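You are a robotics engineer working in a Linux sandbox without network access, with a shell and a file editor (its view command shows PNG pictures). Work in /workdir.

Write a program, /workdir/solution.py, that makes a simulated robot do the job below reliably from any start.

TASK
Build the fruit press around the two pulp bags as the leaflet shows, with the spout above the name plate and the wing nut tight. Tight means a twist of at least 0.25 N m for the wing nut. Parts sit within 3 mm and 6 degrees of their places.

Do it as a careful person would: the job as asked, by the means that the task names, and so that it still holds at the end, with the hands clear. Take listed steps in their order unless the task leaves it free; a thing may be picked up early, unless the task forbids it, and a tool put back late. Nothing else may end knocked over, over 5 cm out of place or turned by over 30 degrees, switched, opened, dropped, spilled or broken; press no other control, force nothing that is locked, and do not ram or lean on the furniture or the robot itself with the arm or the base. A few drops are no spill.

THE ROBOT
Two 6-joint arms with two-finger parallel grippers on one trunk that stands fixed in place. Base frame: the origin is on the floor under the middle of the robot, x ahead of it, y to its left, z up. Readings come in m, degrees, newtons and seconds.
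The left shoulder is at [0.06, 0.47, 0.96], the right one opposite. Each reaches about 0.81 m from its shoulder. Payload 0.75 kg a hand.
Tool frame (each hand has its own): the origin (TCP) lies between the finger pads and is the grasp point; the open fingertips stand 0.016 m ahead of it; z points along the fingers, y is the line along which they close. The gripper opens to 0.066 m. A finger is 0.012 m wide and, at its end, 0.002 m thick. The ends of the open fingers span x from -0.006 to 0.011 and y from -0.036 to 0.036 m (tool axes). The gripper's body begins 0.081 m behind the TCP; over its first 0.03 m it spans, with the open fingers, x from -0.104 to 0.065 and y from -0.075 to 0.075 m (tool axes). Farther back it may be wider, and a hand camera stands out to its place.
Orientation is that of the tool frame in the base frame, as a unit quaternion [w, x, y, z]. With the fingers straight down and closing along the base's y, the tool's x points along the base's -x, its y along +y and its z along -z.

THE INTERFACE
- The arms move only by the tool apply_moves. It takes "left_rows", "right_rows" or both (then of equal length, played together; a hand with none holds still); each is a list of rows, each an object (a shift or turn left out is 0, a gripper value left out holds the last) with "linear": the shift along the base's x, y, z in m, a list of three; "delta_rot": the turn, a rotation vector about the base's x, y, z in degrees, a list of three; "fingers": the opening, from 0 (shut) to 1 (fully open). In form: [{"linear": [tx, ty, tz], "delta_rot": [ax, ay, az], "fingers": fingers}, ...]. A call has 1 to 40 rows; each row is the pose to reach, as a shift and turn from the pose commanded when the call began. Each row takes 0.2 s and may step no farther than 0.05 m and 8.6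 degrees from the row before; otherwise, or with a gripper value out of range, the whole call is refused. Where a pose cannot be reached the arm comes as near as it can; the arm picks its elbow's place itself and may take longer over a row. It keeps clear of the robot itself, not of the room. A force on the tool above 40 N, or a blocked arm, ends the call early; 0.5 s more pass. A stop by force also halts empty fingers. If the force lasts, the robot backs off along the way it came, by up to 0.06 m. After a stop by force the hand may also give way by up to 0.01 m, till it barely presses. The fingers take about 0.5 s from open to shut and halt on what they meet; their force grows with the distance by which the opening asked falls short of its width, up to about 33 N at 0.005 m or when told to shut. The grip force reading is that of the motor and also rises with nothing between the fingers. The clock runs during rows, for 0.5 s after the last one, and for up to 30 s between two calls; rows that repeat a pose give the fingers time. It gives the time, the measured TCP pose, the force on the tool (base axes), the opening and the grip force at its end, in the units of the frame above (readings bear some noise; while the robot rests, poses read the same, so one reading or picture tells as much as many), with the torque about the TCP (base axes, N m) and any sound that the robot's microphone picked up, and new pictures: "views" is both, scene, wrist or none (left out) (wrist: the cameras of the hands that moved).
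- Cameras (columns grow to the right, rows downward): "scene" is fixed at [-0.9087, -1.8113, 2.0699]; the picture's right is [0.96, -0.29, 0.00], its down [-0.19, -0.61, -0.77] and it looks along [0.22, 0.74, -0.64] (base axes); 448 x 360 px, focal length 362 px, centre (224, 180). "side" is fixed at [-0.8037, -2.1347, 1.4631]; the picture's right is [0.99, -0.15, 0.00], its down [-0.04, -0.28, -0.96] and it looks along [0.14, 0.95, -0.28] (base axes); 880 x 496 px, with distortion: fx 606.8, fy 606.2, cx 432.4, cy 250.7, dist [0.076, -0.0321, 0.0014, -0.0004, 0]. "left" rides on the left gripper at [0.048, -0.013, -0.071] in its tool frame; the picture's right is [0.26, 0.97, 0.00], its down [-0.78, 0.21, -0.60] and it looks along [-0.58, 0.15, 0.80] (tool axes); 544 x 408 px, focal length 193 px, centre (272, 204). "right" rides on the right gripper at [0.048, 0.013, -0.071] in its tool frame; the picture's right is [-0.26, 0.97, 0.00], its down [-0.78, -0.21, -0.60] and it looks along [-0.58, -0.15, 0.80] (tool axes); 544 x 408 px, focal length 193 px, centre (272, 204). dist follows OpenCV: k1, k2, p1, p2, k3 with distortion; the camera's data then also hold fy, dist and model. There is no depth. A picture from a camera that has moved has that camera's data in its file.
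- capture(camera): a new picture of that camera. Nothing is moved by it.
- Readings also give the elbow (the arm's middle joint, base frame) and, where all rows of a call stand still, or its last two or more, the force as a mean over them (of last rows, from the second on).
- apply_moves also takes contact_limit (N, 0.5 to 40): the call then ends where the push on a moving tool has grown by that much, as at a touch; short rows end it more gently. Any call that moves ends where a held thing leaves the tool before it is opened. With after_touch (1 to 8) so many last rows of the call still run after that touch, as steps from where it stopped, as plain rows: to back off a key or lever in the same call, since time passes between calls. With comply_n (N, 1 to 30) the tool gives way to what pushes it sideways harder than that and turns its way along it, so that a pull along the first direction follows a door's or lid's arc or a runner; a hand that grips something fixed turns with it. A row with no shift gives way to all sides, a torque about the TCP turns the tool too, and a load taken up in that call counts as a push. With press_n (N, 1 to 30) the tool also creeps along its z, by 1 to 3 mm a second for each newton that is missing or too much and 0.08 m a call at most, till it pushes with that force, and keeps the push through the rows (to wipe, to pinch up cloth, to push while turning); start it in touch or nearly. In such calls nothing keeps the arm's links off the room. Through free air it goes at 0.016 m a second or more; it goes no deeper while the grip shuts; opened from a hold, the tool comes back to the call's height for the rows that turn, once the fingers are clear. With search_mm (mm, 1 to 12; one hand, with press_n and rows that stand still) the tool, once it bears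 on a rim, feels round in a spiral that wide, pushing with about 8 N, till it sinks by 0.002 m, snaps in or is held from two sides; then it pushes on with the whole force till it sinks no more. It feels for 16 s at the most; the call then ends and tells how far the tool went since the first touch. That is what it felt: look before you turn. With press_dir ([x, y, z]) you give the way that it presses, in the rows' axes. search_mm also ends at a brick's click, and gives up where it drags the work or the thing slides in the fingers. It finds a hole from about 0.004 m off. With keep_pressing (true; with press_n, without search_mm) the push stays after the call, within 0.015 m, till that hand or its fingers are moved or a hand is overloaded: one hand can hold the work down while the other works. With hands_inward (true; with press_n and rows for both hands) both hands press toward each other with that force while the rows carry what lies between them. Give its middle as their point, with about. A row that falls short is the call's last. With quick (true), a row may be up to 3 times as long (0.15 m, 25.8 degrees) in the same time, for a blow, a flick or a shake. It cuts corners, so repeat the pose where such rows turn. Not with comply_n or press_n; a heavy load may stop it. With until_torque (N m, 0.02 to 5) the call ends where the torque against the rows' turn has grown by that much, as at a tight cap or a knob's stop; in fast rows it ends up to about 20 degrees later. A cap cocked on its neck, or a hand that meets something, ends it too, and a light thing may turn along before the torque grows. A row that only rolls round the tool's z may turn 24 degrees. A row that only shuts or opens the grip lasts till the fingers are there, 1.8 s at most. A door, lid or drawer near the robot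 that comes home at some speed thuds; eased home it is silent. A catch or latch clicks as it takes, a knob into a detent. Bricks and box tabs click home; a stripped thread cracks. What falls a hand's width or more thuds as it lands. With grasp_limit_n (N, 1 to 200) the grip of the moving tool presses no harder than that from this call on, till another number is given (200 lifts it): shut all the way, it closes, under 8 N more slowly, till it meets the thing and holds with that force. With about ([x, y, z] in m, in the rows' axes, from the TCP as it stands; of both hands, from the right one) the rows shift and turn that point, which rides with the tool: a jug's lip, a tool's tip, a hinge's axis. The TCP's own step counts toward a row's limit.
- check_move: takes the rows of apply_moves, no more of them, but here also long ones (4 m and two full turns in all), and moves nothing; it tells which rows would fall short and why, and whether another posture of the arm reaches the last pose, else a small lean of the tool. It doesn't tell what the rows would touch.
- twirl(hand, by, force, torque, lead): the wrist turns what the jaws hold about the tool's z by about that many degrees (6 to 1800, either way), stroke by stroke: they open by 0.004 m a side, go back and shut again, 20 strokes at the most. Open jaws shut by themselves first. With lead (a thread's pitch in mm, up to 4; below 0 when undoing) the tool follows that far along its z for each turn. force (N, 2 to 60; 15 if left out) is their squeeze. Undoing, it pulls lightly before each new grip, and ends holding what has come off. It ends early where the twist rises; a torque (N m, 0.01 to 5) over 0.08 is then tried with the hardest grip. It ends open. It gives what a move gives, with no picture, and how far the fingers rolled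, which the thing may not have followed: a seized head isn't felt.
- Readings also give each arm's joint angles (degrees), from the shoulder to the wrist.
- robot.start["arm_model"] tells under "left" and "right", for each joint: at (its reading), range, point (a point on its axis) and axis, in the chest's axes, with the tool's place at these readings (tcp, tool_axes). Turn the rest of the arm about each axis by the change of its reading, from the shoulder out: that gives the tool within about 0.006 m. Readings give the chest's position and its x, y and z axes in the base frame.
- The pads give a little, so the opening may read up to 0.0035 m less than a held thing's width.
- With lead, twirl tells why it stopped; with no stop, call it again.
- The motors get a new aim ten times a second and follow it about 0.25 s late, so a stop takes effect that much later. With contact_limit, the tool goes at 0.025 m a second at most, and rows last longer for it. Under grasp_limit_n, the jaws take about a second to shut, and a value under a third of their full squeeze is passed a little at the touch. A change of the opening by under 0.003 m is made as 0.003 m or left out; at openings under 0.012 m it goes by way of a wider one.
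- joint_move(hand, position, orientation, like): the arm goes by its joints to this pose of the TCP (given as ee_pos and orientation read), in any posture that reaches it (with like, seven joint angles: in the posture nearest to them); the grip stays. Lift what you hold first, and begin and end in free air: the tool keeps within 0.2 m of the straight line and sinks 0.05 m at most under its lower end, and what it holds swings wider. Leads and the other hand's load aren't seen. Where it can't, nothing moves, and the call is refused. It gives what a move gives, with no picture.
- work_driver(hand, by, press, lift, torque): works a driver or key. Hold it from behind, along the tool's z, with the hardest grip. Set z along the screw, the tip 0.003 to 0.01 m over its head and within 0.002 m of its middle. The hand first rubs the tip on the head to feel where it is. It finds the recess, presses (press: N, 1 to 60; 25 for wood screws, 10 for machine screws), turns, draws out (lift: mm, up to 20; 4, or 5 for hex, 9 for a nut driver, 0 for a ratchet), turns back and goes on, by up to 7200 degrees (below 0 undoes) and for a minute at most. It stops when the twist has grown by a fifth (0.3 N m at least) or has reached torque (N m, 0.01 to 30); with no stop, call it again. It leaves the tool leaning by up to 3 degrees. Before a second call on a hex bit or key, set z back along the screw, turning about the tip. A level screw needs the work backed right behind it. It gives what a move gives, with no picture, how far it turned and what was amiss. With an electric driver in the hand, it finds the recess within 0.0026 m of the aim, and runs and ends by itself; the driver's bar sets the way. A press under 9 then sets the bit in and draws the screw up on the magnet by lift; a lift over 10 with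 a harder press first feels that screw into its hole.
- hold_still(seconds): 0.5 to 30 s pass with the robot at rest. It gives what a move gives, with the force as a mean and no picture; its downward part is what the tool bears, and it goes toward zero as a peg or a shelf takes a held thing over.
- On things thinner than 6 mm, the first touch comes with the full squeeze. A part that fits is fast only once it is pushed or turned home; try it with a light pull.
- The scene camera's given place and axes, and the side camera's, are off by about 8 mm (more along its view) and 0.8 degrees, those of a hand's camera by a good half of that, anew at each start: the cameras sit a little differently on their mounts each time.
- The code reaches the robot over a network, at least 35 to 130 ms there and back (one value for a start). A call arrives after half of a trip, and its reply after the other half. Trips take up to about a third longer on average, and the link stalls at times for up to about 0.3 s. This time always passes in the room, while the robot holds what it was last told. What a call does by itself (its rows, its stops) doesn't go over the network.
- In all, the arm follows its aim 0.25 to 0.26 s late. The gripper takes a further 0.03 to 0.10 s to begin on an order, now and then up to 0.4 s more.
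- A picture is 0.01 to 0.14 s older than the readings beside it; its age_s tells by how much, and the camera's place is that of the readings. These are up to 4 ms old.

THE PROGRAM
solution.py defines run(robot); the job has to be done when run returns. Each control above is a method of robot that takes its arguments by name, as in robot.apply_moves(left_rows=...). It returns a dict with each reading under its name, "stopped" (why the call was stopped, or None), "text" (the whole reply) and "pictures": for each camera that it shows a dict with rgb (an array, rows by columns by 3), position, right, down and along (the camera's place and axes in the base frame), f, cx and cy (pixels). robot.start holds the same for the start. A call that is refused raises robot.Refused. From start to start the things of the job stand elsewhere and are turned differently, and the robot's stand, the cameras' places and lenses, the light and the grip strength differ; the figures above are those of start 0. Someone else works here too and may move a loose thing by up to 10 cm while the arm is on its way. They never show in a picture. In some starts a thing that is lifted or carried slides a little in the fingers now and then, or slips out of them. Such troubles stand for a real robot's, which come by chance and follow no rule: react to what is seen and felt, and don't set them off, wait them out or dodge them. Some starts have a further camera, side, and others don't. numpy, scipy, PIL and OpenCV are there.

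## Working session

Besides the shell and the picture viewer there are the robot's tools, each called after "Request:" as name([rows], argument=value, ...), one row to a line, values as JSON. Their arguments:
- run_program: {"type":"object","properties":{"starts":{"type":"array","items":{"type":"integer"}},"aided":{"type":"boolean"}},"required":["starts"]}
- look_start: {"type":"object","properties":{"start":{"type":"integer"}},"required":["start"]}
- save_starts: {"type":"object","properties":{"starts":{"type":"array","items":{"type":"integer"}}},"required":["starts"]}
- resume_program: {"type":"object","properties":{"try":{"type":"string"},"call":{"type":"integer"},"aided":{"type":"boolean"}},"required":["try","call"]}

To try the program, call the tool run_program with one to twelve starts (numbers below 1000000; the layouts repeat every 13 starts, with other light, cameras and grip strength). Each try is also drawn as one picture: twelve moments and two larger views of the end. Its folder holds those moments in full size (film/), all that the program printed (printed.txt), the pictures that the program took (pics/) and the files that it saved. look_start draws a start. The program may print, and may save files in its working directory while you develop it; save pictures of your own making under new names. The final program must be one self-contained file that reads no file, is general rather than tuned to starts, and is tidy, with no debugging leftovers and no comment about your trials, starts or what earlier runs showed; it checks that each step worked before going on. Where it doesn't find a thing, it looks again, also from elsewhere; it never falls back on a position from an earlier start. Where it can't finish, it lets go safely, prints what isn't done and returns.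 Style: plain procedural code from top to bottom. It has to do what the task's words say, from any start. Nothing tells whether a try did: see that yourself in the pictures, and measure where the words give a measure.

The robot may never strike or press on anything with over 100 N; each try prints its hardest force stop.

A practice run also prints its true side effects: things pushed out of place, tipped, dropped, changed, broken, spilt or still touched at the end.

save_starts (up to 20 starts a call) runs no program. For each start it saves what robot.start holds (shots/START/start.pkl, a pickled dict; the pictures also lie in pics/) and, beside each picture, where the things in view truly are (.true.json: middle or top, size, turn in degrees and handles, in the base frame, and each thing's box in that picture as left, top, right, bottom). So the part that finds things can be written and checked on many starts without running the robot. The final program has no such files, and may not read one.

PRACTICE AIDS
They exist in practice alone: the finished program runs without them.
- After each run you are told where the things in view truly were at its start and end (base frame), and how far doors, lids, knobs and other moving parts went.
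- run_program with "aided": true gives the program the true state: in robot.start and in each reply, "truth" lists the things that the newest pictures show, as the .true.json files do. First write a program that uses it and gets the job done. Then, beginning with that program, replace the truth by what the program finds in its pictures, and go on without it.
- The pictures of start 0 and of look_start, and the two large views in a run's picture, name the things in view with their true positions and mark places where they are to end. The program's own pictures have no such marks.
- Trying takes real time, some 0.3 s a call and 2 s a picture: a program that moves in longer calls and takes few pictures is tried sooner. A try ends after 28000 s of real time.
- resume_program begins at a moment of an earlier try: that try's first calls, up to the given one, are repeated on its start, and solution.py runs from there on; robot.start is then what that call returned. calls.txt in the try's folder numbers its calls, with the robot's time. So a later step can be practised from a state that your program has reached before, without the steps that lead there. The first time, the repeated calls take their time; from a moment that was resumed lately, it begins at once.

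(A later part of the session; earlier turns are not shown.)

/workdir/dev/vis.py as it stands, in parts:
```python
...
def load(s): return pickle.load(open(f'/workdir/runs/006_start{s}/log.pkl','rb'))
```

Request:
run_program(starts=[136,137,138,139,140,141,142,144,145,146,147,148])

```text
start 136: the program ran to its end; ended at 2798 s after 1000 calls; force stops 0; side effects: none; picture: runs/054_start136/film.png
truly, at the start (base frame, m): press base middle [0.561, -0.081, 0.851], turned -86.0 degrees; juice pan middle [0.504, 0.111, 0.763], turned -95.0 degrees; pulp bag middle [0.675, 0.288, 0.781], turned 24.0 degrees; pulp bag middle [0.65, 0.343, 0.781], turned 24.0 degrees; basket stave middle [0.572, -0.244, 0.798], turned -81.0 degrees; basket stave middle [0.58, -0.295, 0.798], turned -81.0 degrees; basket stave middle [0.588, -0.347, 0.798], turned -81.0 degrees; basket stave middle [0.596, -0.398, 0.798], turned -81.0 degrees; basket stave middle [0.627, -0.235, 0.798], turned -81.0 degrees; basket stave middle [0.635, -0.287, 0.798], turned -81.0 degrees; basket stave middle [0.643, -0.338, 0.798], turned -81.0 degrees; basket stave middle [0.651, -0.389, 0.798], turned -81.0 degrees; basket hoop middle [0.451, 0.297, 0.758], turned -125.0 degrees; pressing plate middle [0.533, -0.512, 0.765], turned -91.0 degrees; spacer block middle [0.383, -0.173, 0.759], turned -91.0 degrees; spacer block middle [0.454, -0.291, 0.759], turned -93.0 degrees
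truly, at the end (base frame, m): press base middle [0.339, -0.125, 0.851], turned -101.0 degrees; juice pan middle [0.327, -0.123, 0.795], turned -101.0 degrees; pulp bag middle [0.318, -0.12, 0.826], turned -102.0 degrees; pulp bag middle [0.36, -0.129, 0.826], turned -102.0 degrees; basket stave middle [0.312, -0.084, 0.829], turned -146.0 degrees; basket stave middle [0.386, -0.136, 0.829], turned 79.0 degrees; basket stave middle [0.349, -0.077, 0.829], turned 168.0 degrees; basket stave middle [0.379, -0.099, 0.829], turned 124.0 degrees; basket stave middle [0.298, -0.153, 0.829], turned -57.0 degrees; basket stave middle [0.33, -0.174, 0.829], turned -12.0 degrees; basket stave middle [0.291, -0.116, 0.829], turned -102.0 degrees; basket stave middle [0.365, -0.166, 0.829], turned 34.0 degrees; basket hoop middle [0.339, -0.125, 0.866], turned -65.0 degrees; pressing plate middle [0.339, -0.125, 0.868], turned -43.0 degrees; spacer block middle [0.339, -0.125, 0.892], turned -93.0 degrees; spacer block middle [0.339, -0.124, 0.91], turned -74.0 degrees
The wing nut is down on the washer, tightened with 0.54 N m.
The press is built.

start 137: the program ran to its end; ended at 2608 s after 936 calls; force stops 0; side effects: none; picture: runs/054_start137/film.png
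truly, at the start (base frame, m): press base middle [0.499, -0.091, 0.851], turned -88.0 degrees; juice pan middle [0.478, 0.117, 0.763], turned -113.0 degrees; pulp bag middle [0.654, 0.278, 0.781], turned 12.0 degrees; pulp bag middle [0.642, 0.336, 0.781], turned 12.0 degrees; basket stave middle [0.588, -0.23, 0.798], turned -79.0 degrees; basket stave middle [0.598, -0.281, 0.798], turned -79.0 degrees; basket stave middle [0.608, -0.332, 0.798], turned -79.0 degrees; basket stave middle [0.618, -0.383, 0.798], turned -79.0 degrees; basket stave middle [0.643, -0.219, 0.798], turned -79.0 degrees; basket stave middle [0.653, -0.27, 0.798], turned -79.0 degrees; basket stave middle [0.663, -0.321, 0.798], turned -79.0 degrees; basket stave middle [0.673, -0.372, 0.798], turned -79.0 degrees; basket hoop middle [0.48, 0.322, 0.758], turned -92.0 degrees; pressing plate middle [0.596, -0.482, 0.765], turned -87.0 degrees; spacer block middle [0.433, -0.218, 0.759], turned -83.0 degrees; spacer block middle [0.442, -0.331, 0.759], turned -101.0 degrees
truly, at the end (base frame, m): press base middle [0.336, -0.116, 0.851], turned -104.0 degrees; juice pan middle [0.324, -0.114, 0.795], turned -104.0 degrees; pulp bag middle [0.314, -0.111, 0.826], turned -104.0 degrees; pulp bag middle [0.356, -0.12, 0.826], turned -105.0 degrees; basket stave middle [0.383, -0.128, 0.829], turned 76.0 degrees; basket stave middle [0.31, -0.074, 0.829], turned -148.0 degrees; basket stave middle [0.347, -0.069, 0.829], turned 166.0 degrees; basket stave middle [0.377, -0.091, 0.829], turned 121.0 degrees; basket stave middle [0.293, -0.141, 0.829], turned -59.0 degrees; basket stave middle [0.324, -0.164, 0.829], turned -14.0 degrees; basket stave middle [0.288, -0.104, 0.829],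 turned -104.0 degrees; basket stave middle [0.361, -0.158, 0.829], turned 30.0 degrees; basket hoop middle [0.335, -0.116, 0.866], turned 144.0 degrees; pressing plate middle [0.336, -0.115, 0.868], turned -41.0 degrees; spacer block middle [0.336, -0.115, 0.892], turned -97.0 degrees; spacer block middle [0.336, -0.115, 0.91], turned -68.0 degrees
The wing nut is down on the washer, tightened with 0.46 N m.
The press is built.

start 138: the program ran to its end; ended at 3086 s after 1093 calls; force stops 0; side effects: none; picture: runs/054_start138/film.png
truly, at the start (base frame, m): press base middle [0.498, -0.068, 0.851], turned -72.0 degrees; juice pan middle [0.528, 0.125, 0.763], turned -90.0 degrees; pulp bag middle [0.639, 0.257, 0.781], turned 1.0 degrees; pulp bag middle [0.638, 0.317, 0.781], turned 1.0 degrees; basket stave middle [0.575, -0.22, 0.798], turned -85.0 degrees; basket stave middle [0.579, -0.272, 0.798], turned -85.0 degrees; basket stave middle [0.584, -0.324, 0.798], turned -85.0 degrees; basket stave middle [0.588, -0.376, 0.798], turned -85.0 degrees; basket stave middle [0.631, -0.216, 0.798], turned -85.0 degrees; basket stave middle [0.635, -0.267, 0.798], turned -85.0 degrees; basket stave middle [0.639, -0.319, 0.798], turned -85.0 degrees; basket stave middle [0.644, -0.371, 0.798], turned -85.0 degrees; basket hoop middle [0.489, 0.331, 0.758], turned -55.0 degrees; pressing plate middle [0.526, -0.523, 0.765], turned -87.0 degrees; spacer block middle [0.455, -0.228, 0.759], turned -83.0 degrees; spacer block middle [0.488, -0.319, 0.759], turned -84.0 degrees
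truly, at the end (base frame, m): press base middle [0.336, -0.12, 0.851], turned -98.0 degrees; juice pan middle [0.325, -0.119, 0.795], turned -99.0 degrees; pulp bag middle [0.315, -0.118, 0.826], turned -99.0 degrees; pulp bag middle [0.358, -0.125, 0.826], turned -100.0 degrees; basket stave middle [0.306, -0.081, 0.829], turned -143.0 degrees; basket stave middle [0.384, -0.128, 0.829], turned 81.0 degrees; basket stave middle [0.343, -0.072, 0.829], turned 171.0 degrees; basket stave middle [0.375, -0.091, 0.829], turned 126.0 degrees; basket stave middle [0.296, -0.149, 0.829], turned -54.0 degrees; basket stave middle [0.329, -0.168, 0.829], turned -8.0 degrees; basket stave middle [0.288, -0.113, 0.829], turned -99.0 degrees; basket stave middle [0.365, -0.16, 0.829], turned 37.0 degrees; basket hoop middle [0.336, -0.119, 0.866], turned 146.0 degrees; pressing plate middle [0.336, -0.12, 0.868], turned -20.0 degrees; spacer block middle [0.335, -0.12, 0.892], turned -95.0 degrees; spacer block middle [0.336, -0.12, 0.91], turned -48.0 degrees
Mishap at the pressing plate: stopped in row 9 (right hand): the held thing left the tool.
The wing nut is down on the washer, tightened with 0.55 N m.
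The press is built.

start 139: the program ran to its end; ended at 2625 s after 976 calls; force stops 0; side effects: none; picture: runs/054_start139/film.png
truly, at the start (base frame, m): press base middle [0.554, -0.056, 0.851], turned -85.0 degrees; juice pan middle [0.477, 0.144, 0.763], turned -93.0 degrees; pulp bag middle [0.637, 0.293, 0.781], turned -5.0 degrees; pulp bag middle [0.642, 0.353, 0.781], turned -5.0 degrees; basket stave middle [0.567, -0.237, 0.798], turned -70.0 degrees; basket stave middle [0.585, -0.285, 0.798], turned -70.0 degrees; basket stave middle [0.603, -0.334, 0.798], turned -70.0 degrees; basket stave middle [0.621, -0.383, 0.798], turned -70.0 degrees; basket stave middle [0.619, -0.217, 0.798], turned -70.0 degrees; basket stave middle [0.637, -0.266, 0.798], turned -70.0 degrees; basket stave middle [0.656, -0.314, 0.798], turned -70.0 degrees; basket stave middle [0.674, -0.363, 0.798], turned -70.0 degrees; basket hoop middle [0.461, 0.318, 0.758], turned -108.0 degrees; pressing plate middle [0.683, -0.487, 0.765], turned -108.0 degrees; spacer block middle [0.486, -0.192, 0.759], turned -118.0 degrees; spacer block middle [0.39, -0.223, 0.759], turned -56.0 degrees
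truly, at the end (base frame, m): press base middle [0.329, -0.118, 0.851], turned -106.0 degrees; juice pan middle [0.317, -0.115, 0.795], turned -106.0 degrees; pulp bag middle [0.352, -0.124, 0.826], turned -105.0 degrees; pulp bag middle [0.307, -0.113, 0.826], turned -105.0 degrees; basket stave middle [0.341, -0.071, 0.829], turned 164.0 degrees; basket stave middle [0.371, -0.094, 0.829], turned 119.0 degrees; basket stave middle [0.376, -0.131, 0.829], turned 75.0 degrees; basket stave middle [0.304, -0.076, 0.829], turned -151.0 degrees; basket stave middle [0.281, -0.104, 0.829], turned -106.0 degrees; basket stave middle [0.353, -0.16, 0.829], turned 29.0 degrees; basket stave middle [0.315, -0.165, 0.829], turned -16.0 degrees; basket stave middle [0.286, -0.141, 0.829], turned -61.0 degrees; basket hoop middle [0.328, -0.119, 0.866], turned -64.0 degrees; pressing plate middle [0.329, -0.118, 0.868], turned -63.0 degrees; spacer block middle [0.328, -0.117, 0.91], turned -174.0 degrees; spacer block middle [0.328, -0.117, 0.892], turned -41.0 degrees
The wing nut is down on the washer, tightened with 0.47 N m.
The press is built.

start 140: the program ran to its end; ended at 2727 s after 974 calls; force stops 0; side effects: none; picture: runs/054_start140/film.png
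truly, at the start (base frame, m): press base middle [0.482, -0.058, 0.851], turned -80.0 degrees; juice pan middle [0.528, 0.125, 0.763], turned -90.0 degrees; pulp bag middle [0.65, 0.254, 0.781], turned 4.0 degrees; pulp bag middle [0.645, 0.314, 0.781], turned 4.0 degrees; basket stave middle [0.571, -0.228, 0.798], turned -97.0 degrees; basket stave middle [0.564, -0.279, 0.798], turned -97.0 degrees; basket stave middle [0.558, -0.331, 0.798], turned -97.0 degrees; basket stave middle [0.552, -0.383, 0.798], turned -97.0 degrees; basket stave middle [0.626, -0.235, 0.798], turned -97.0 degrees; basket stave middle [0.62, -0.286, 0.798], turned -97.0 degrees; basket stave middle [0.614, -0.338, 0.798], turned -97.0 degrees; basket stave middle [0.607, -0.389, 0.798], turned -97.0 degrees; basket hoop middle [0.476, 0.33, 0.758], turned -114.0 degrees; pressing plate middle [0.66, -0.49, 0.765], turned -97.0 degrees; spacer block middle [0.475, -0.229, 0.759], turned -113.0 degrees; spacer block middle [0.4, -0.3, 0.759], turned -92.0 degrees
truly, at the end (base frame, m): press base middle [0.331, -0.119, 0.851], turned -104.0 degrees; juice pan middle [0.32, -0.116, 0.795], turned -104.0 degrees; pulp bag middle [0.311, -0.115, 0.826], turned -105.0 degrees; pulp bag middle [0.354, -0.124, 0.826], turned -105.0 degrees; basket stave middle [0.357, -0.16, 0.829], turned 31.0 degrees; basket stave middle [0.379, -0.131, 0.829], turned 76.0 degrees; basket stave middle [0.343, -0.072, 0.829], turned 166.0 degrees; basket stave middle [0.373, -0.093, 0.829], turned 122.0 degrees; basket stave middle [0.29, -0.144, 0.829], turned -59.0 degrees; basket stave middle [0.32, -0.167, 0.829], turned -14.0 degrees; basket stave middle [0.284, -0.108, 0.829], turned -103.0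 degrees; basket stave middle [0.306, -0.077, 0.829], turned -149.0 degrees; basket hoop middle [0.332, -0.12, 0.866], turned 112.0 degrees; pressing plate middle [0.332, -0.12, 0.868], turned -52.0 degrees; spacer block middle [0.332, -0.119, 0.892], turned -87.0 degrees; spacer block middle [0.332, -0.12, 0.91], turned -76.0 degrees
Mishap at the washer: stopped in row 10 (right hand): the held thing left the tool.
The wing nut is down on the washer, tightened with 0.55 N m.
The press is built.

start 141: the program ran to its end; ended at 3306 s after 1195 calls; force stops 0; side effects: none; picture: runs/054_start141/film.png
truly, at the start (base frame, m): press base middle [0.577, -0.181, 0.851], turned -78.0 degrees; juice pan middle [0.541, 0.009, 0.763], turned -92.0 degrees; pulp bag middle [0.665, 0.178, 0.781], turned 12.0 degrees; pulp bag middle [0.653, 0.237, 0.781], turned 12.0 degrees; basket stave middle [0.573, -0.328, 0.798], turned -85.0 degrees; basket stave middle [0.577, -0.38, 0.798], turned -85.0 degrees; basket stave middle [0.582, -0.432, 0.798], turned -85.0 degrees; basket stave middle [0.586, -0.484, 0.798], turned -85.0 degrees; basket stave middle [0.629, -0.323, 0.798], turned -85.0 degrees; basket stave middle [0.633, -0.375, 0.798], turned -85.0 degrees; basket stave middle [0.638, -0.427, 0.798], turned -85.0 degrees; basket stave middle [0.642, -0.479, 0.798], turned -85.0 degrees; basket hoop middle [0.375, 0.186, 0.758], turned -73.0 degrees; pressing plate middle [0.494, -0.623, 0.765], turned -121.0 degrees; spacer block middle [0.501, -0.325, 0.759], turned -92.0 degrees; spacer block middle [0.49, -0.455, 0.759], turned -109.0 degrees
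truly, at the end (base frame, m): press base middle [0.331, -0.133, 0.851], turned -101.0 degrees; juice pan middle [0.32, -0.131, 0.795], turned -102.0 degrees; pulp bag middle [0.309, -0.129, 0.826], turned -102.0 degrees; pulp bag middle [0.351, -0.137, 0.826], turned -102.0 degrees; basket stave middle [0.358, -0.174, 0.829], turned 33.0 degrees; basket stave middle [0.341, -0.086, 0.829], turned 169.0 degrees; basket stave middle [0.371, -0.106, 0.829], turned 124.0 degrees; basket stave middle [0.304, -0.093, 0.829], turned -146.0 degrees; basket stave middle [0.379, -0.143, 0.829], turned 78.0 degrees; basket stave middle [0.322, -0.181, 0.829], turned -12.0 degrees; basket stave middle [0.283, -0.124, 0.829], turned -101.0 degrees; basket stave middle [0.29, -0.161, 0.829], turned -57.0 degrees; basket hoop middle [0.331, -0.133, 0.866], turned 4.0 degrees; pressing plate middle [0.332, -0.132, 0.868], turned -43.0 degrees; spacer block middle [0.331, -0.132, 0.892], turned -45.0 degrees; spacer block middle [0.331, -0.133, 0.91], turned -46.0 degrees
Mishap at the stave: the stave has slid in the fingers.
The wing nut is down on the washer, tightened with 0.47 N m.
The press is built.

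start 142: the program ran to its end; ended at 3075 s after 1117 calls; force stops 0; side effects: none; picture: runs/054_start142/film.png
truly, at the start (base frame, m): press base middle [0.486, -0.086, 0.851], turned -98.0 degrees; juice pan middle [0.475, 0.121, 0.763], turned -89.0 degrees; pulp bag middle [0.637, 0.3, 0.781], turned -7.0 degrees; pulp bag middle [0.645, 0.36, 0.781], turned -7.0 degrees; basket stave middle [0.578, -0.234, 0.798], turned -88.0 degrees; basket stave middle [0.58, -0.286, 0.798], turned -88.0 degrees; basket stave middle [0.581, -0.338, 0.798], turned -88.0 degrees; basket stave middle [0.583, -0.39, 0.798], turned -88.0 degrees; basket stave middle [0.634, -0.232, 0.798], turned -88.0 degrees; basket stave middle [0.636, -0.284, 0.798], turned -88.0 degrees; basket stave middle [0.637, -0.336, 0.798], turned -88.0 degrees; basket stave middle [0.639, -0.388, 0.798], turned -88.0 degrees; basket hoop middle [0.466, 0.297, 0.758], turned -110.0 degrees; pressing plate middle [0.552, -0.491, 0.765], turned -106.0 degrees; spacer block middle [0.472, -0.232, 0.759], turned -113.0 degrees; spacer block middle [0.507, -0.349, 0.759], turned -86.0 degrees
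truly, at the end (base frame, m): press base middle [0.342, -0.114, 0.851], turned -106.0 degrees; juice pan middle [0.332, -0.11, 0.795], turned -108.0 degrees; pulp bag middle [0.362, -0.119, 0.826], turned -109.0 degrees; pulp bag middle [0.32, -0.106, 0.826], turned -108.0 degrees; basket stave middle [0.321, -0.07, 0.829], turned -152.0 degrees; basket stave middle [0.389, -0.128, 0.829], turned 72.0 degrees; basket stave middle [0.357, -0.067, 0.829], turned 164.0 degrees; basket stave middle [0.386, -0.091, 0.829], turned 118.0 degrees; basket stave middle [0.299, -0.136, 0.829], turned -63.0 degrees; basket stave middle [0.328, -0.16, 0.829], turned -18.0 degrees; basket stave middle [0.296, -0.098, 0.829], turned -108.0 degrees; basket stave middle [0.366, -0.157, 0.829], turned 27.0 degrees; basket hoop middle [0.343, -0.115, 0.866], turned -54.0 degrees; pressing plate middle [0.343, -0.113, 0.868], turned -50.0 degrees; spacer block middle [0.343, -0.113, 0.892], turned -86.0 degrees; spacer block middle [0.343, -0.113, 0.91], turned -47.0 degrees
Mishap at the wing nut: stopped in row 9 (right hand): the held thing left the tool.
Mishap at the wing nut: stopped in row 11 (right hand): the held thing left the tool.
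The wing nut is down on the washer, tightened with 0.47 N m.
The press is built.

start 144: the program ran to its end; ended at 2791 s after 1014 calls; force stops 0; side effects: none; picture: runs/054_start144/film.png
truly, at the start (base frame, m): press base middle [0.578, -0.07, 0.851], turned -91.0 degrees; juice pan middle [0.482, 0.125, 0.763], turned -85.0 degrees; pulp bag middle [0.646, 0.23, 0.781], turned -3.0 degrees; pulp bag middle [0.649, 0.29, 0.781], turned -3.0 degrees; basket stave middle [0.583, -0.232, 0.798], turned -91.0 degrees; basket stave middle [0.581, -0.284, 0.798], turned -91.0 degrees; basket stave middle [0.58, -0.336, 0.798], turned -91.0 degrees; basket stave middle [0.579, -0.388, 0.798], turned -91.0 degrees; basket stave middle [0.638, -0.233, 0.798], turned -91.0 degrees; basket stave middle [0.637, -0.285, 0.798], turned -91.0 degrees; basket stave middle [0.636, -0.337, 0.798], turned -91.0 degrees; basket stave middle [0.635, -0.389, 0.798], turned -91.0 degrees; basket hoop middle [0.499, 0.311, 0.758], turned -76.0 degrees; pressing plate middle [0.489, -0.489, 0.765], turned -83.0 degrees; spacer block middle [0.369, -0.181, 0.759], turned -90.0 degrees; spacer block middle [0.465, -0.229, 0.759], turned -84.0 degrees
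truly, at the end (base frame, m): press base middle [0.328, -0.118, 0.851], turned -105.0 degrees; juice pan middle [0.317, -0.115, 0.795], turned -105.0 degrees; pulp bag middle [0.307, -0.112, 0.826], turned -107.0 degrees; pulp bag middle [0.35, -0.124, 0.826], turned -107.0 degrees; basket stave middle [0.304, -0.076, 0.829], turned -150.0 degrees; basket stave middle [0.376, -0.131, 0.829], turned 74.0 degrees; basket stave middle [0.341, -0.071, 0.829], turned 165.0 degrees; basket stave middle [0.37, -0.094, 0.829], turned 120.0 degrees; basket stave middle [0.285, -0.142, 0.829], turned -60.0 degrees; basket stave middle [0.316, -0.166, 0.829], turned -15.0 degrees; basket stave middle [0.281, -0.105, 0.829], turned -105.0 degrees; basket stave middle [0.353, -0.161, 0.829], turned 29.0 degrees; basket hoop middle [0.328, -0.119, 0.866], turned 148.0 degrees; pressing plate middle [0.329, -0.118, 0.868], turned -23.0 degrees; spacer block middle [0.329, -0.117, 0.91], turned -77.0 degrees; spacer block middle [0.329, -0.118, 0.892], turned -48.0 degrees
The wing nut is down on the washer, tightened with 0.47 N m.
The press is built.

start 145: the program ran to its end; ended at 2996 s after 1090 calls; force stops 0; side effects: none; picture: runs/054_start145/film.png
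truly, at the start (base frame, m): press base middle [0.517, -0.158, 0.851], turned -88.0 degrees; juice pan middle [0.503, 0.026, 0.763], turned -85.0 degrees; pulp bag middle [0.661, 0.065, 0.781], turned 2.0 degrees; pulp bag middle [0.66, 0.125, 0.781], turned 2.0 degrees; basket stave middle [0.557, -0.305, 0.798], turned -72.0 degrees; basket stave middle [0.573, -0.354, 0.798], turned -72.0 degrees; basket stave middle [0.589, -0.404, 0.798], turned -72.0 degrees; basket stave middle [0.605, -0.454, 0.798], turned -72.0 degrees; basket stave middle [0.611, -0.288, 0.798], turned -72.0 degrees; basket stave middle [0.626, -0.337, 0.798], turned -72.0 degrees; basket stave middle [0.642, -0.387, 0.798], turned -72.0 degrees; basket stave middle [0.658, -0.437, 0.798], turned -72.0 degrees; basket hoop middle [0.412, 0.208, 0.758], turned -79.0 degrees; pressing plate middle [0.552, -0.591, 0.765], turned -64.0 degrees; spacer block middle [0.459, -0.336, 0.759], turned -87.0 degrees; spacer block middle [0.374, -0.297, 0.759], turned -59.0 degrees
truly, at the end (base frame, m): press base middle [0.321, -0.132, 0.851], turned -102.0 degrees; juice pan middle [0.309, -0.129, 0.795], turned -103.0 degrees; pulp bag middle [0.299, -0.127, 0.826], turned -102.0 degrees; pulp bag middle [0.342, -0.137, 0.826], turned -103.0 degrees; basket stave middle [0.361, -0.105, 0.829], turned 123.0 degrees; basket stave middle [0.331, -0.083, 0.829], turned 167.0 degrees; basket stave middle [0.369, -0.142, 0.829], turned 78.0 degrees; basket stave middle [0.294, -0.09, 0.829], turned -148.0 degrees; basket stave middle [0.347, -0.173, 0.829], turned 33.0 degrees; basket stave middle [0.273, -0.12, 0.829], turned -102.0 degrees; basket stave middle [0.309, -0.179, 0.829], turned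 -12.0 degrees; basket stave middle [0.279, -0.157, 0.829], turned -58.0 degrees; basket hoop middle [0.32, -0.131, 0.866], turned -6.0 degrees; pressing plate middle [0.321, -0.132, 0.868], turned -1.0 degrees; spacer block middle [0.321, -0.132, 0.91], turned -56.0 degrees; spacer block middle [0.321, -0.132, 0.892], turned -26.0 degrees
The wing nut is down on the washer, tightened with 0.46 N m.
The press is built.

start 146: the program ran to its end; ended at 3103 s after 1086 calls; force stops 0; side effects: none; picture: runs/054_start146/film.png
truly, at the start (base frame, m): press base middle [0.561, -0.191, 0.851], turned -86.0 degrees; juice pan middle [0.506, 0.014, 0.763], turned -88.0 degrees; pulp bag middle [0.711, 0.178, 0.781], turned 14.0 degrees; pulp bag middle [0.696, 0.236, 0.781], turned 14.0 degrees; basket stave middle [0.564, -0.336, 0.798], turned -89.0 degrees; basket stave middle [0.565, -0.388, 0.798], turned -89.0 degrees; basket stave middle [0.566, -0.44, 0.798], turned -89.0 degrees; basket stave middle [0.567, -0.492, 0.798], turned -89.0 degrees; basket stave middle [0.62, -0.335, 0.798], turned -89.0 degrees; basket stave middle [0.621, -0.387, 0.798], turned -89.0 degrees; basket stave middle [0.622, -0.439, 0.798], turned -89.0 degrees; basket stave middle [0.623, -0.491, 0.798], turned -89.0 degrees; basket hoop middle [0.419, 0.235, 0.758], turned -88.0 degrees; pressing plate middle [0.537, -0.585, 0.765], turned -79.0 degrees; spacer block middle [0.402, -0.247, 0.759], turned -91.0 degrees; spacer block middle [0.49, -0.349, 0.759], turned -91.0 degrees
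truly, at the end (base frame, m): press base middle [0.329, -0.135, 0.851], turned -105.0 degrees; juice pan middle [0.317, -0.132, 0.795], turned -106.0 degrees; pulp bag middle [0.307, -0.131, 0.826], turned -107.0 degrees; pulp bag middle [0.348, -0.141, 0.826], turned -108.0 degrees; basket stave middle [0.352, -0.178, 0.829], turned 29.0 degrees; basket stave middle [0.304, -0.093, 0.829], turned -151.0 degrees; basket stave middle [0.37, -0.111, 0.829], turned 119.0 degrees; basket stave middle [0.342, -0.088, 0.829], turned 163.0 degrees; basket stave middle [0.375, -0.148, 0.829], turned 74.0 degrees; basket stave middle [0.285, -0.159, 0.829], turned -61.0 degrees; basket stave middle [0.281, -0.121, 0.829], turned -106.0 degrees; basket stave middle [0.314, -0.182, 0.829], turned -16.0 degrees; basket hoop middle [0.328, -0.136, 0.866], turned 165.0 degrees; pressing plate middle [0.329, -0.135, 0.868], turned -22.0 degrees; spacer block middle [0.328, -0.135, 0.892], turned -64.0 degrees; spacer block middle [0.33, -0.135, 0.91], turned -63.0 degrees
Mishap at the base: the spacer is not where it was.
The wing nut is down on the washer, tightened with 0.49 N m.
The press is built.

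start 147: the program ran to its end; ended at 3084 s after 1114 calls; force stops 0; side effects: none; picture: runs/054_start147/film.png
truly, at the start (base frame, m): press base middle [0.542, -0.063, 0.851], turned -80.0 degrees; juice pan middle [0.505, 0.146, 0.763], turned -90.0 degrees; pulp bag middle [0.65, 0.245, 0.781], turned 0.0 degrees; pulp bag middle [0.65, 0.305, 0.781], turned 0.0 degrees; basket stave middle [0.557, -0.22, 0.798], turned -87.0 degrees; basket stave middle [0.56, -0.272, 0.798], turned -87.0 degrees; basket stave middle [0.563, -0.324, 0.798], turned -87.0 degrees; basket stave middle [0.566, -0.376, 0.798], turned -87.0 degrees; basket stave middle [0.613, -0.217, 0.798], turned -87.0 degrees; basket stave middle [0.616, -0.269, 0.798], turned -87.0 degrees; basket stave middle [0.619, -0.321, 0.798], turned -87.0 degrees; basket stave middle [0.622, -0.373, 0.798], turned -87.0 degrees; basket hoop middle [0.515, 0.334, 0.758], turned -87.0 degrees; pressing plate middle [0.603, -0.534, 0.765], turned -56.0 degrees; spacer block middle [0.473, -0.211, 0.759], turned -102.0 degrees; spacer block middle [0.455, -0.322, 0.759], turned -70.0 degrees
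truly, at the end (base frame, m): press base middle [0.33, -0.115, 0.851], turned -100.0 degrees; juice pan middle [0.319, -0.113, 0.795], turned -100.0 degrees; pulp bag middle [0.351, -0.119, 0.826], turned -101.0 degrees; pulp bag middle [0.308, -0.112, 0.826], turned -101.0 degrees; basket stave middle [0.302, -0.074, 0.829], turned -145.0 degrees; basket stave middle [0.378, -0.124, 0.829], turned 79.0 degrees; basket stave middle [0.339, -0.067, 0.829], turned 170.0 degrees; basket stave middle [0.37, -0.087, 0.829], turned 124.0 degrees; basket stave middle [0.29, -0.143, 0.829], turned -55.0 degrees; basket stave middle [0.322, -0.164, 0.829], turned -10.0 degrees; basket stave middle [0.282, -0.106, 0.829], turned -100.0 degrees; basket stave middle [0.358, -0.155, 0.829], turned 35.0 degrees; basket hoop middle [0.329, -0.114, 0.866], turned -98.0 degrees; pressing plate middle [0.33, -0.114, 0.868], turned 13.0 degrees; spacer block middle [0.33, -0.114, 0.892], turned -84.0 degrees; spacer block middle [0.33, -0.114, 0.91], turned -34.0 degrees
The wing nut is down on the washer, tightened with 0.48 N m.
The press is built.

start 148: the program ran to its end; ended at 3556 s after 1300 calls; force stops 0; side effects: none; picture: runs/054_start148/film.png
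truly, at the start (base frame, m): press base middle [0.523, -0.067, 0.851], turned -84.0 degrees; juice pan middle [0.545, 0.111, 0.763], turned -90.0 degrees; pulp bag middle [0.648, 0.262, 0.781], turned 6.0 degrees; pulp bag middle [0.642, 0.321, 0.781], turned 6.0 degrees; basket stave middle [0.591, -0.237, 0.798], turned -97.0 degrees; basket stave middle [0.585, -0.288, 0.798], turned -97.0 degrees; basket stave middle [0.578, -0.34, 0.798], turned -97.0 degrees; basket stave middle [0.572, -0.392, 0.798], turned -97.0 degrees; basket stave middle [0.647, -0.244, 0.798], turned -97.0 degrees; basket stave middle [0.64, -0.295, 0.798], turned -97.0 degrees; basket stave middle [0.634, -0.347, 0.798], turned -97.0 degrees; basket stave middle [0.628, -0.398, 0.798], turned -97.0 degrees; basket hoop middle [0.48, 0.294, 0.758], turned -67.0 degrees; pressing plate middle [0.532, -0.521, 0.765], turned -66.0 degrees; spacer block middle [0.384, -0.112, 0.759], turned -69.0 degrees; spacer block middle [0.38, -0.203, 0.759], turned -86.0 degrees
truly, at the end (base frame, m): press base middle [0.336, -0.113, 0.851], turned -104.0 degrees; juice pan middle [0.326, -0.11, 0.795], turned -104.0 degrees; pulp bag middle [0.314, -0.107, 0.826], turned -104.0 degrees; pulp bag middle [0.358, -0.117, 0.826], turned -106.0 degrees; basket stave middle [0.362, -0.154, 0.829], turned 30.0 degrees; basket stave middle [0.384, -0.124, 0.829], turned 76.0 degrees; basket stave middle [0.349, -0.066, 0.829], turned 166.0 degrees; basket stave middle [0.379, -0.087, 0.829], turned 119.0 degrees; basket stave middle [0.325, -0.16, 0.829], turned -14.0 degrees; basket stave middle [0.289, -0.101, 0.829], turned -104.0 degrees; basket stave middle [0.294, -0.138, 0.829], turned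 -59.0 degrees; basket stave middle [0.311, -0.071, 0.829], turned -149.0 degrees; basket hoop middle [0.336, -0.111, 0.866], turned -68.0 degrees; pressing plate middle [0.337, -0.113, 0.868], turned -6.0 degrees; spacer block middle [0.337, -0.113, 0.91], turned -56.0 degrees; spacer block middle [0.337, -0.112, 0.892], turned -88.0 degrees
Mishap at the stave: the stave has slid in the fingers.
Mishap at the stave: the stave has slid in the fingers.
Mishap at the stave: the stave has slid in the fingers.
Mishap at the stave: the stave is not where it was.
Mishap at the stave: the stave has slid in the fingers.
The wing nut is down on the washer, tightened with 0.47 N m.
The press is built.
```

```bash
cd /workdir; md5sum solution.py; ls runs/054_start136 runs/054_start136/film; ls runs/054_start136/pics | tail -4; cat dev/sp.py; python - <<'P'
import numpy as np
E={136:((339,-125),-101,[(318,-120),(360,-129)],(339,-125)),
137:((336,-116),-104,[(314,-111),(356,-120)],(335,-116)),
138:((336,-120),-98,[(315,-118),(358,-125)],(336,-119)),
139:((329,-118),-106,[(352,-124),(307,-113)],(328,-119)),
140:((331,-119),-104,[(311,-115),(354,-124)],(332,-120)),
141:((331,-133),-101,[(309,-129),(351,-137)],(331,-133)),
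142:((342,-114),-106,[(362,-119),(320,-106)],(343,-115)),
144:((328,-118),-105,[(307,-112),(350,-124)],(328,-119)),
145:((321,-132),-102,[(299,-127),(342,-137)],(320,-131)),
146:((329,-135),-105,[(307,-131),(348,-141)],(328,-136)),
147:((330,-115),-100,[(351,-119),(308,-112)],(329,-114)),
148:((336,-113),-104,[(314,-107),(358,-117)],(336,-111))}
for s,(b,y,bags,h) in E.items():
    u=np.array([np.cos(np.radians(y+90)),np.sin(np.radians(y+90))]);b=np.array(b)
    print(s,[round(min(np.linalg.norm(np.array(p)-b-k*22.5*u) for k in(-1,1)),1) for p in bags],round(np.linalg.norm(b-h),1))
P
```

```text
0996d4f94f0a0ccd691f7a5f7d430a83  solution.py
runs/054_start136:
calls.txt
film
film.png
pics
printed.txt
solution.py

runs/054_start136/film:
00_0s.png
01_61s.png
02_163s.png
03_257s.png
04_400s.png
05_619s.png
06_958s.png
07_1183s.png
08_1460s.png
09_1803s.png
10_2462s.png
11_2798s.png
987_right.json
987_right.png
995_right.json
995_right.png
"""sp.py RUN first last [box]: the program's own pictures as a sheet"""
import sys,glob,os
from PIL import Image,ImageDraw
run,a,b=sys.argv[1],int(sys.argv[2]),int(sys.argv[3])
box=tuple(map(int,sys.argv[4].split(','))) if len(sys.argv)>4 else (0,0,544,408)
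F=sorted(glob.glob(f'/workdir/runs/{run}/pics/*.png'),key=lambda f:int(os.path.basename(f).split('_')[0]))
F=[f for f in F if a<=int(os.path.basename(f).split('_')[0])<=b]
n=4 if len(F)>6 else 3;W=1280//n;H=W*(box[3]-box[1])//(box[2]-box[0])
o=Image.new('RGB',(n*W,H*((len(F)+n-1)//n)))
for k,f in enumerate(F):
    im=Image.open(f).convert('RGB').crop(box).resize((W,H),Image.LANCZOS);ImageDraw.Draw(im).text((2,2),os.path.basename(f)[:-4],fill='lime');o.paste(im,(k%n*W,k//n*H))
o.save('/workdir/pics/a.png')
136 [np.float64(1.3), np.float64(1.1)] 0.0
137 [np.float64(0.5), np.float64(2.3)] 1.0
138 [np.float64(1.7), np.float64(1.9)] 1.0
139 [np.float64(1.4), np.float64(1.3)] 1.4
140 [np.float64(2.3), np.float64(1.2)] 1.4
141 [np.float64(0.3), np.float64(2.1)] 0.0
142 [np.float64(2.0), np.float64(1.8)] 1.4
144 [np.float64(0.8), np.float64(0.3)] 1.0
145 [np.float64(0.3), np.float64(1.1)] 1.4
146 [np.float64(1.8), np.float64(2.7)] 1.4
147 [np.float64(1.2), np.float64(0.9)] 1.4
148 [np.float64(0.6), np.float64(1.5)] 2.0
```

View /workdir/runs/054_start142/film.png

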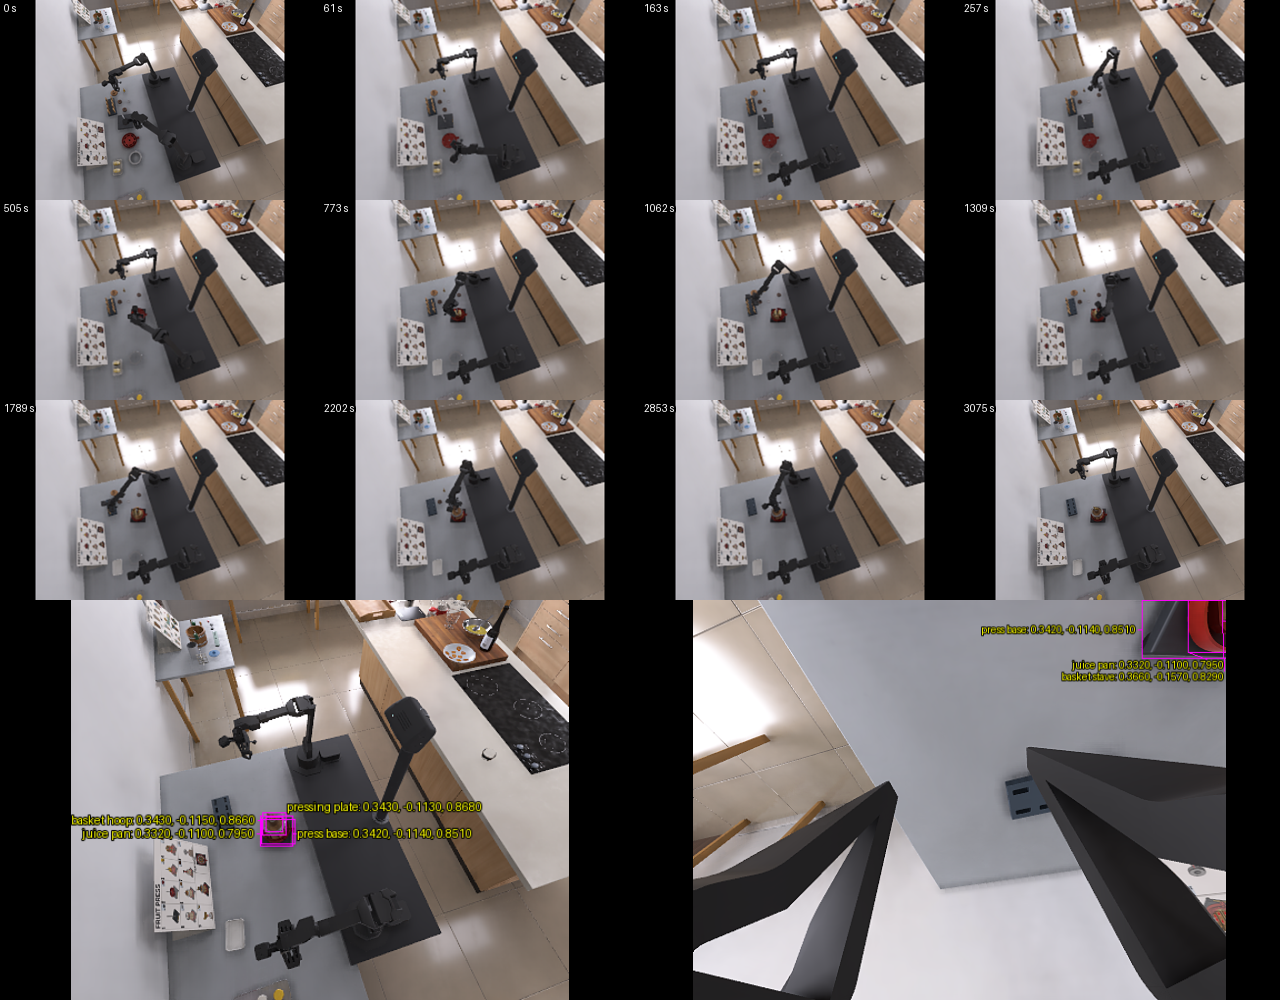

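```bash
cd /workdir; python - <<'P'
import glob,os
from PIL import Image,ImageDraw
R=sorted(glob.glob('runs/054_start*'))
box=(152,100,392,300);W,H=400,333
o=Image.new('RGB',(4*W,3*H))
for k,r in enumerate(R):
    F=sorted(glob.glob(r+'/pics/*right.png'),key=lambda f:int(os.path.basename(f).split('_')[0]))
    im=Image.open(F[-1]).convert('RGB').crop(box).resize((W,H),Image.LANCZOS);ImageDraw.Draw(im).text((2,2),r[-3:]+' '+os.path.basename(F[-1]),fill='lime');o.paste(im,(k%4*W,k//4*H))
o.save('pics/nuts054.png')
P
grep -nE "#" solution.py | grep -viE "^[0-9]+:# -----" | cut -c1-190; grep -niE "start [0-9]|trial|debug|earlier run|TODO" solution.py
```

```text
108:FRICTION = np.array([0.3, 0.7, 0.45, 0.1, 0.1, 0.3])    # how far each joint trails its command
109:SAG = np.array([0, 0.15, 0.17, 0.8, 0.6, 0])            # degrees for each N m of weight
296:# An edge is a row of point, direction, side and kind. On its side it is brighter, warmer or yellower, as its kind says.
413:# Tints are log red/green, log green/blue and log brightness against the table, then the width of each.
426:DECK, SPINDLE_TOP = 32.0, 202.0             # heights on the base
427:FLOOR, SLOT_FLOOR, SLOT_RADIUS = 16.0, 4.0, 48.6    # measures of the pan
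483:# The gripper in the tool frame: the middle between the fingertips, the pieces of a finger, and the body.
564:    lift = np.clip(4 * local_eye[2] / size(local_eye), -1.5, 1.5)       # edges at the foot of a chamfer still show
762:OVERHEAD = TABLE + 260      # the tool clears everything at this height
921:STAND_FRONT, STAND_TOP = 175.0, 835.0       # the robot's own stand
1007:# merit: the least merit of a true sighting.  rests, leanings: the ways a part lies on the table, and against other things.
1008:# alike: the poses in which it is the same.  similar: those in which it only looks so.  rocks: the tilt from which it settles.
1009:# width, slack: the gap of the jaws on it, and their room on each side when open.  lift: how far it must go straight up.
1010:# grips: the tool's poses on it, the best first.  makeshifts: grips, with their widths, that only serve to set it up
1011:# for a proper one; the first stands it up.
1114:    for other, pose in bodies():     # convex things that are known get a tint that nothing has
1334:WORKPLACE = frame([330, -118, TABLE], rz(166.5))      # here the right hand reaches all round the press from above
1443:TIGHT = 0.45        # N m beyond what the freely running nut takes
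1468:        if part is PAN:     # it will hide the base, so the empty hand looks from where it is to go
1657:        forget(*[pose for pose in known(BAG) if apart(pose, aim(hand)) < 130])      # what fell may have toppled a bag
```

View /workdir/pics/nuts054.png

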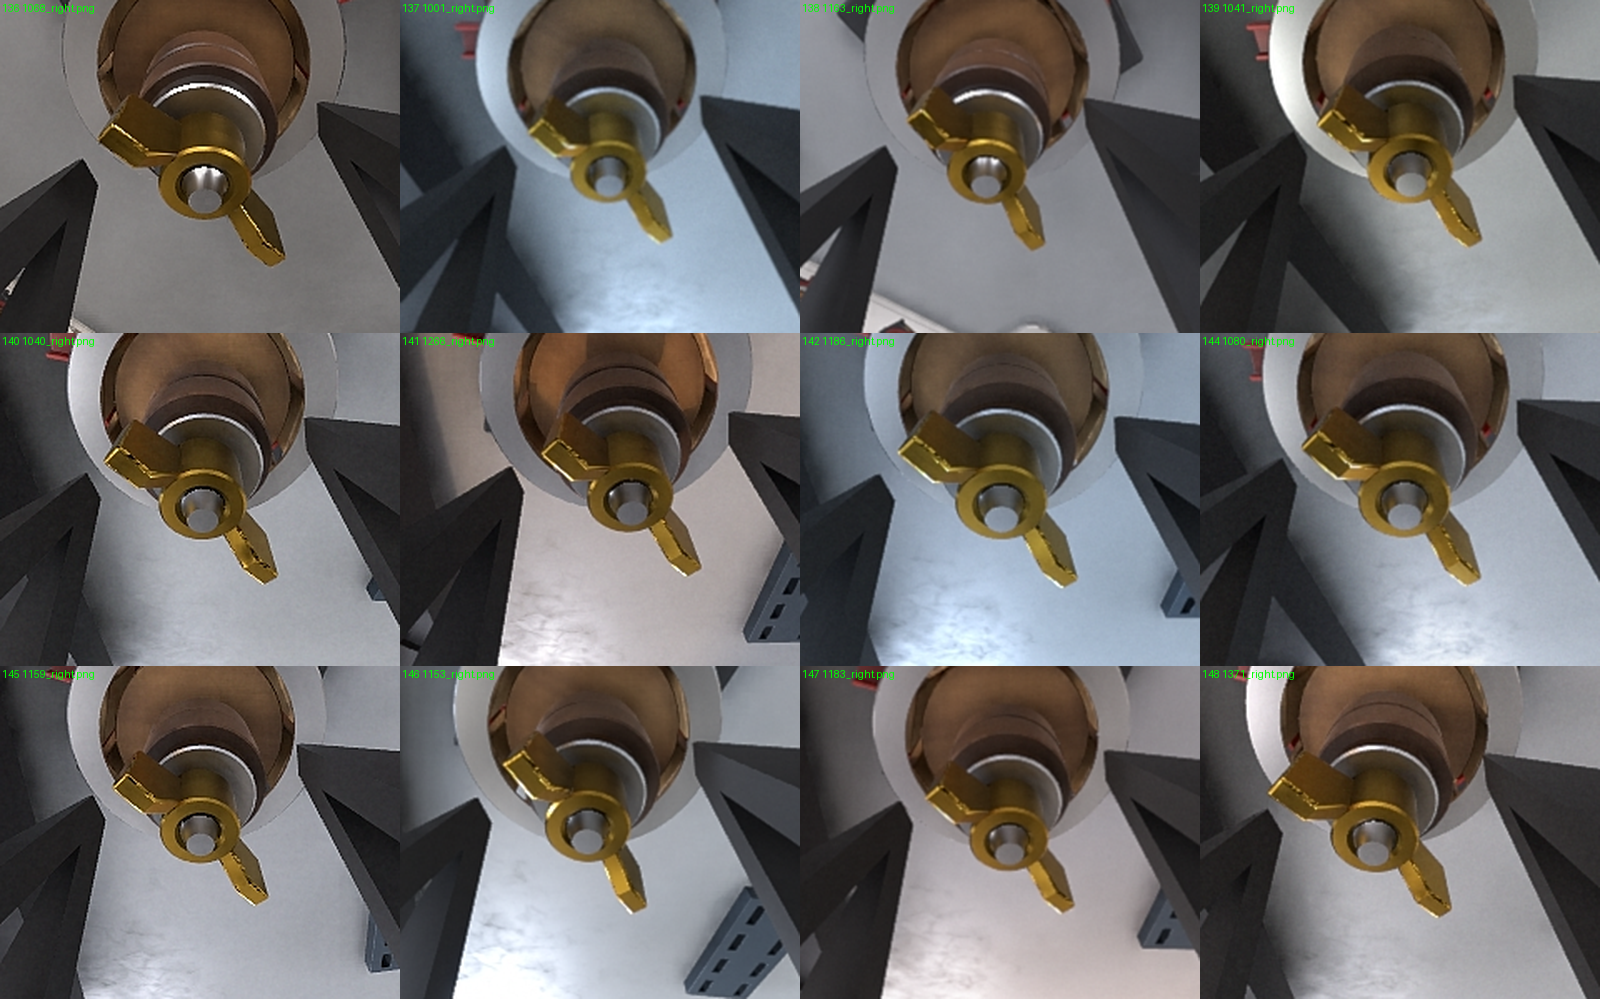

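```bash
cd /workdir; cmp solution.py runs/054_start148/solution.py && echo same file; python - <<'P'
import glob,os,json
import numpy as np
from PIL import Image,ImageDraw
B={136:(339,-125,-101),137:(336,-116,-104),138:(336,-120,-98),139:(329,-118,-106),140:(331,-119,-104),141:(331,-133,-101),142:(342,-114,-106),144:(328,-118,-105),145:(321,-132,-102),146:(329,-135,-105),147:(330,-115,-100),148:(336,-113,-104)}
W,H=360,270;o=Image.new('RGB',(4*W,3*H))
for k,(s,(x,y,a)) in enumerate(B.items()):
    n=np.array([np.cos(np.radians(a-90)),np.sin(np.radians(a-90)),0]);p=(np.array([x,y,775])+80*n)/1000
    best=None
    for f in glob.glob(f'runs/054_start{s}/pics/*.json'):
        b=os.path.basename(f)
        if int(b.split('_')[0])<330 or not('left' in b or 'right' in b): continue
        d=json.load(open(f));v=p-np.array(d['position']);z=v@d['along']
        if z<=0: continue
        u,w=d['cx']+d['f']*(v@d['right'])/z,d['cy']+d['f']*(v@d['down'])/z
        if not(40<u<504 and 30<w<190): continue
        sc=-(v@n)/np.linalg.norm(v)**2
        if best is None or sc>best[0]: best=(sc,f,u,w)
    _,f,u,w=best
    im=Image.open(f[:-5]+'.png').convert('RGB').crop((int(u-100),int(w-60),int(u+100),int(w+90))).resize((W,H),Image.LANCZOS);ImageDraw.Draw(im).text((2,2),f'{s} {os.path.basename(f)[:-5]}',fill='lime');o.paste(im,(k%4*W,k//4*H))
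o.save('pics/spout054.png')
P
```

```text
same file
```

View /workdir/pics/spout054.png

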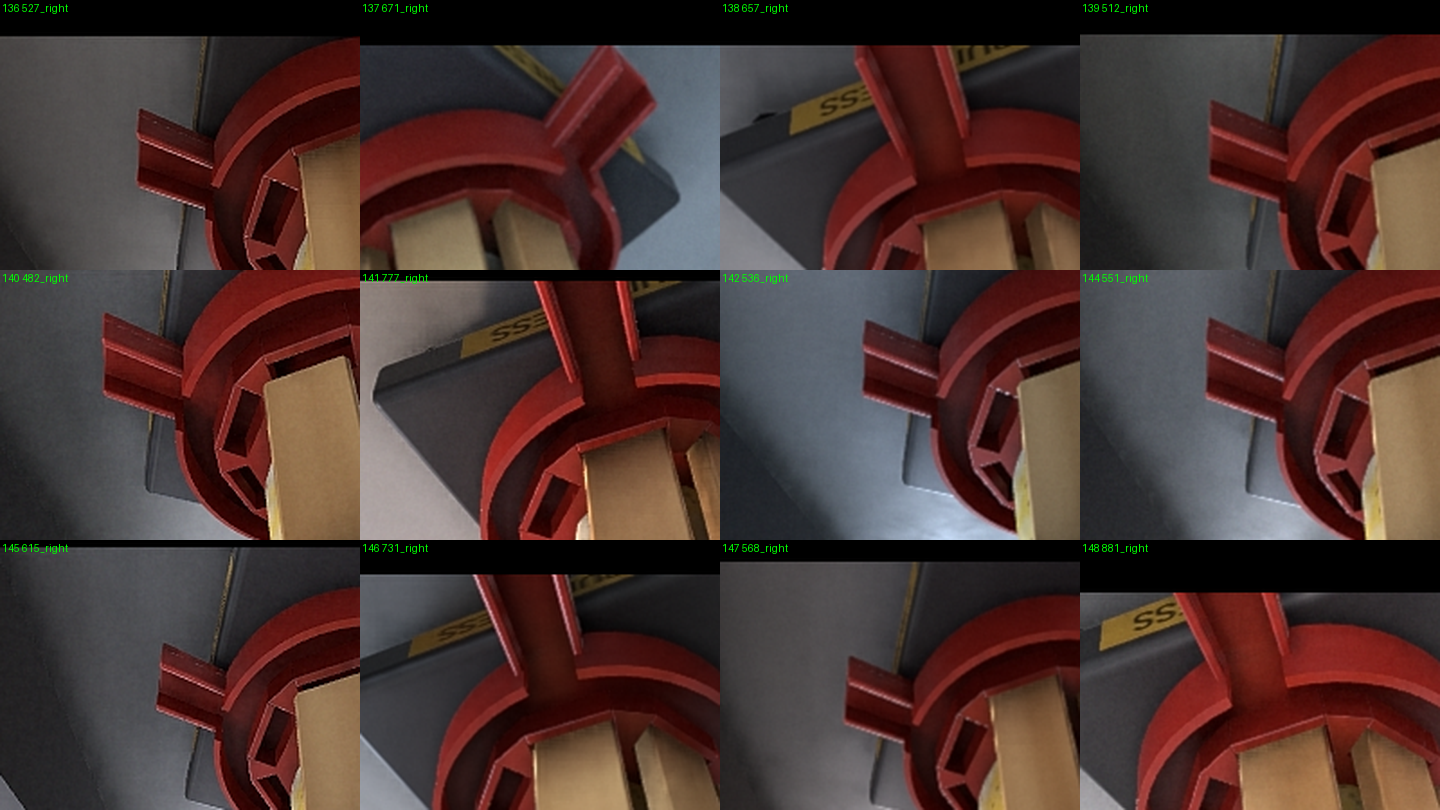

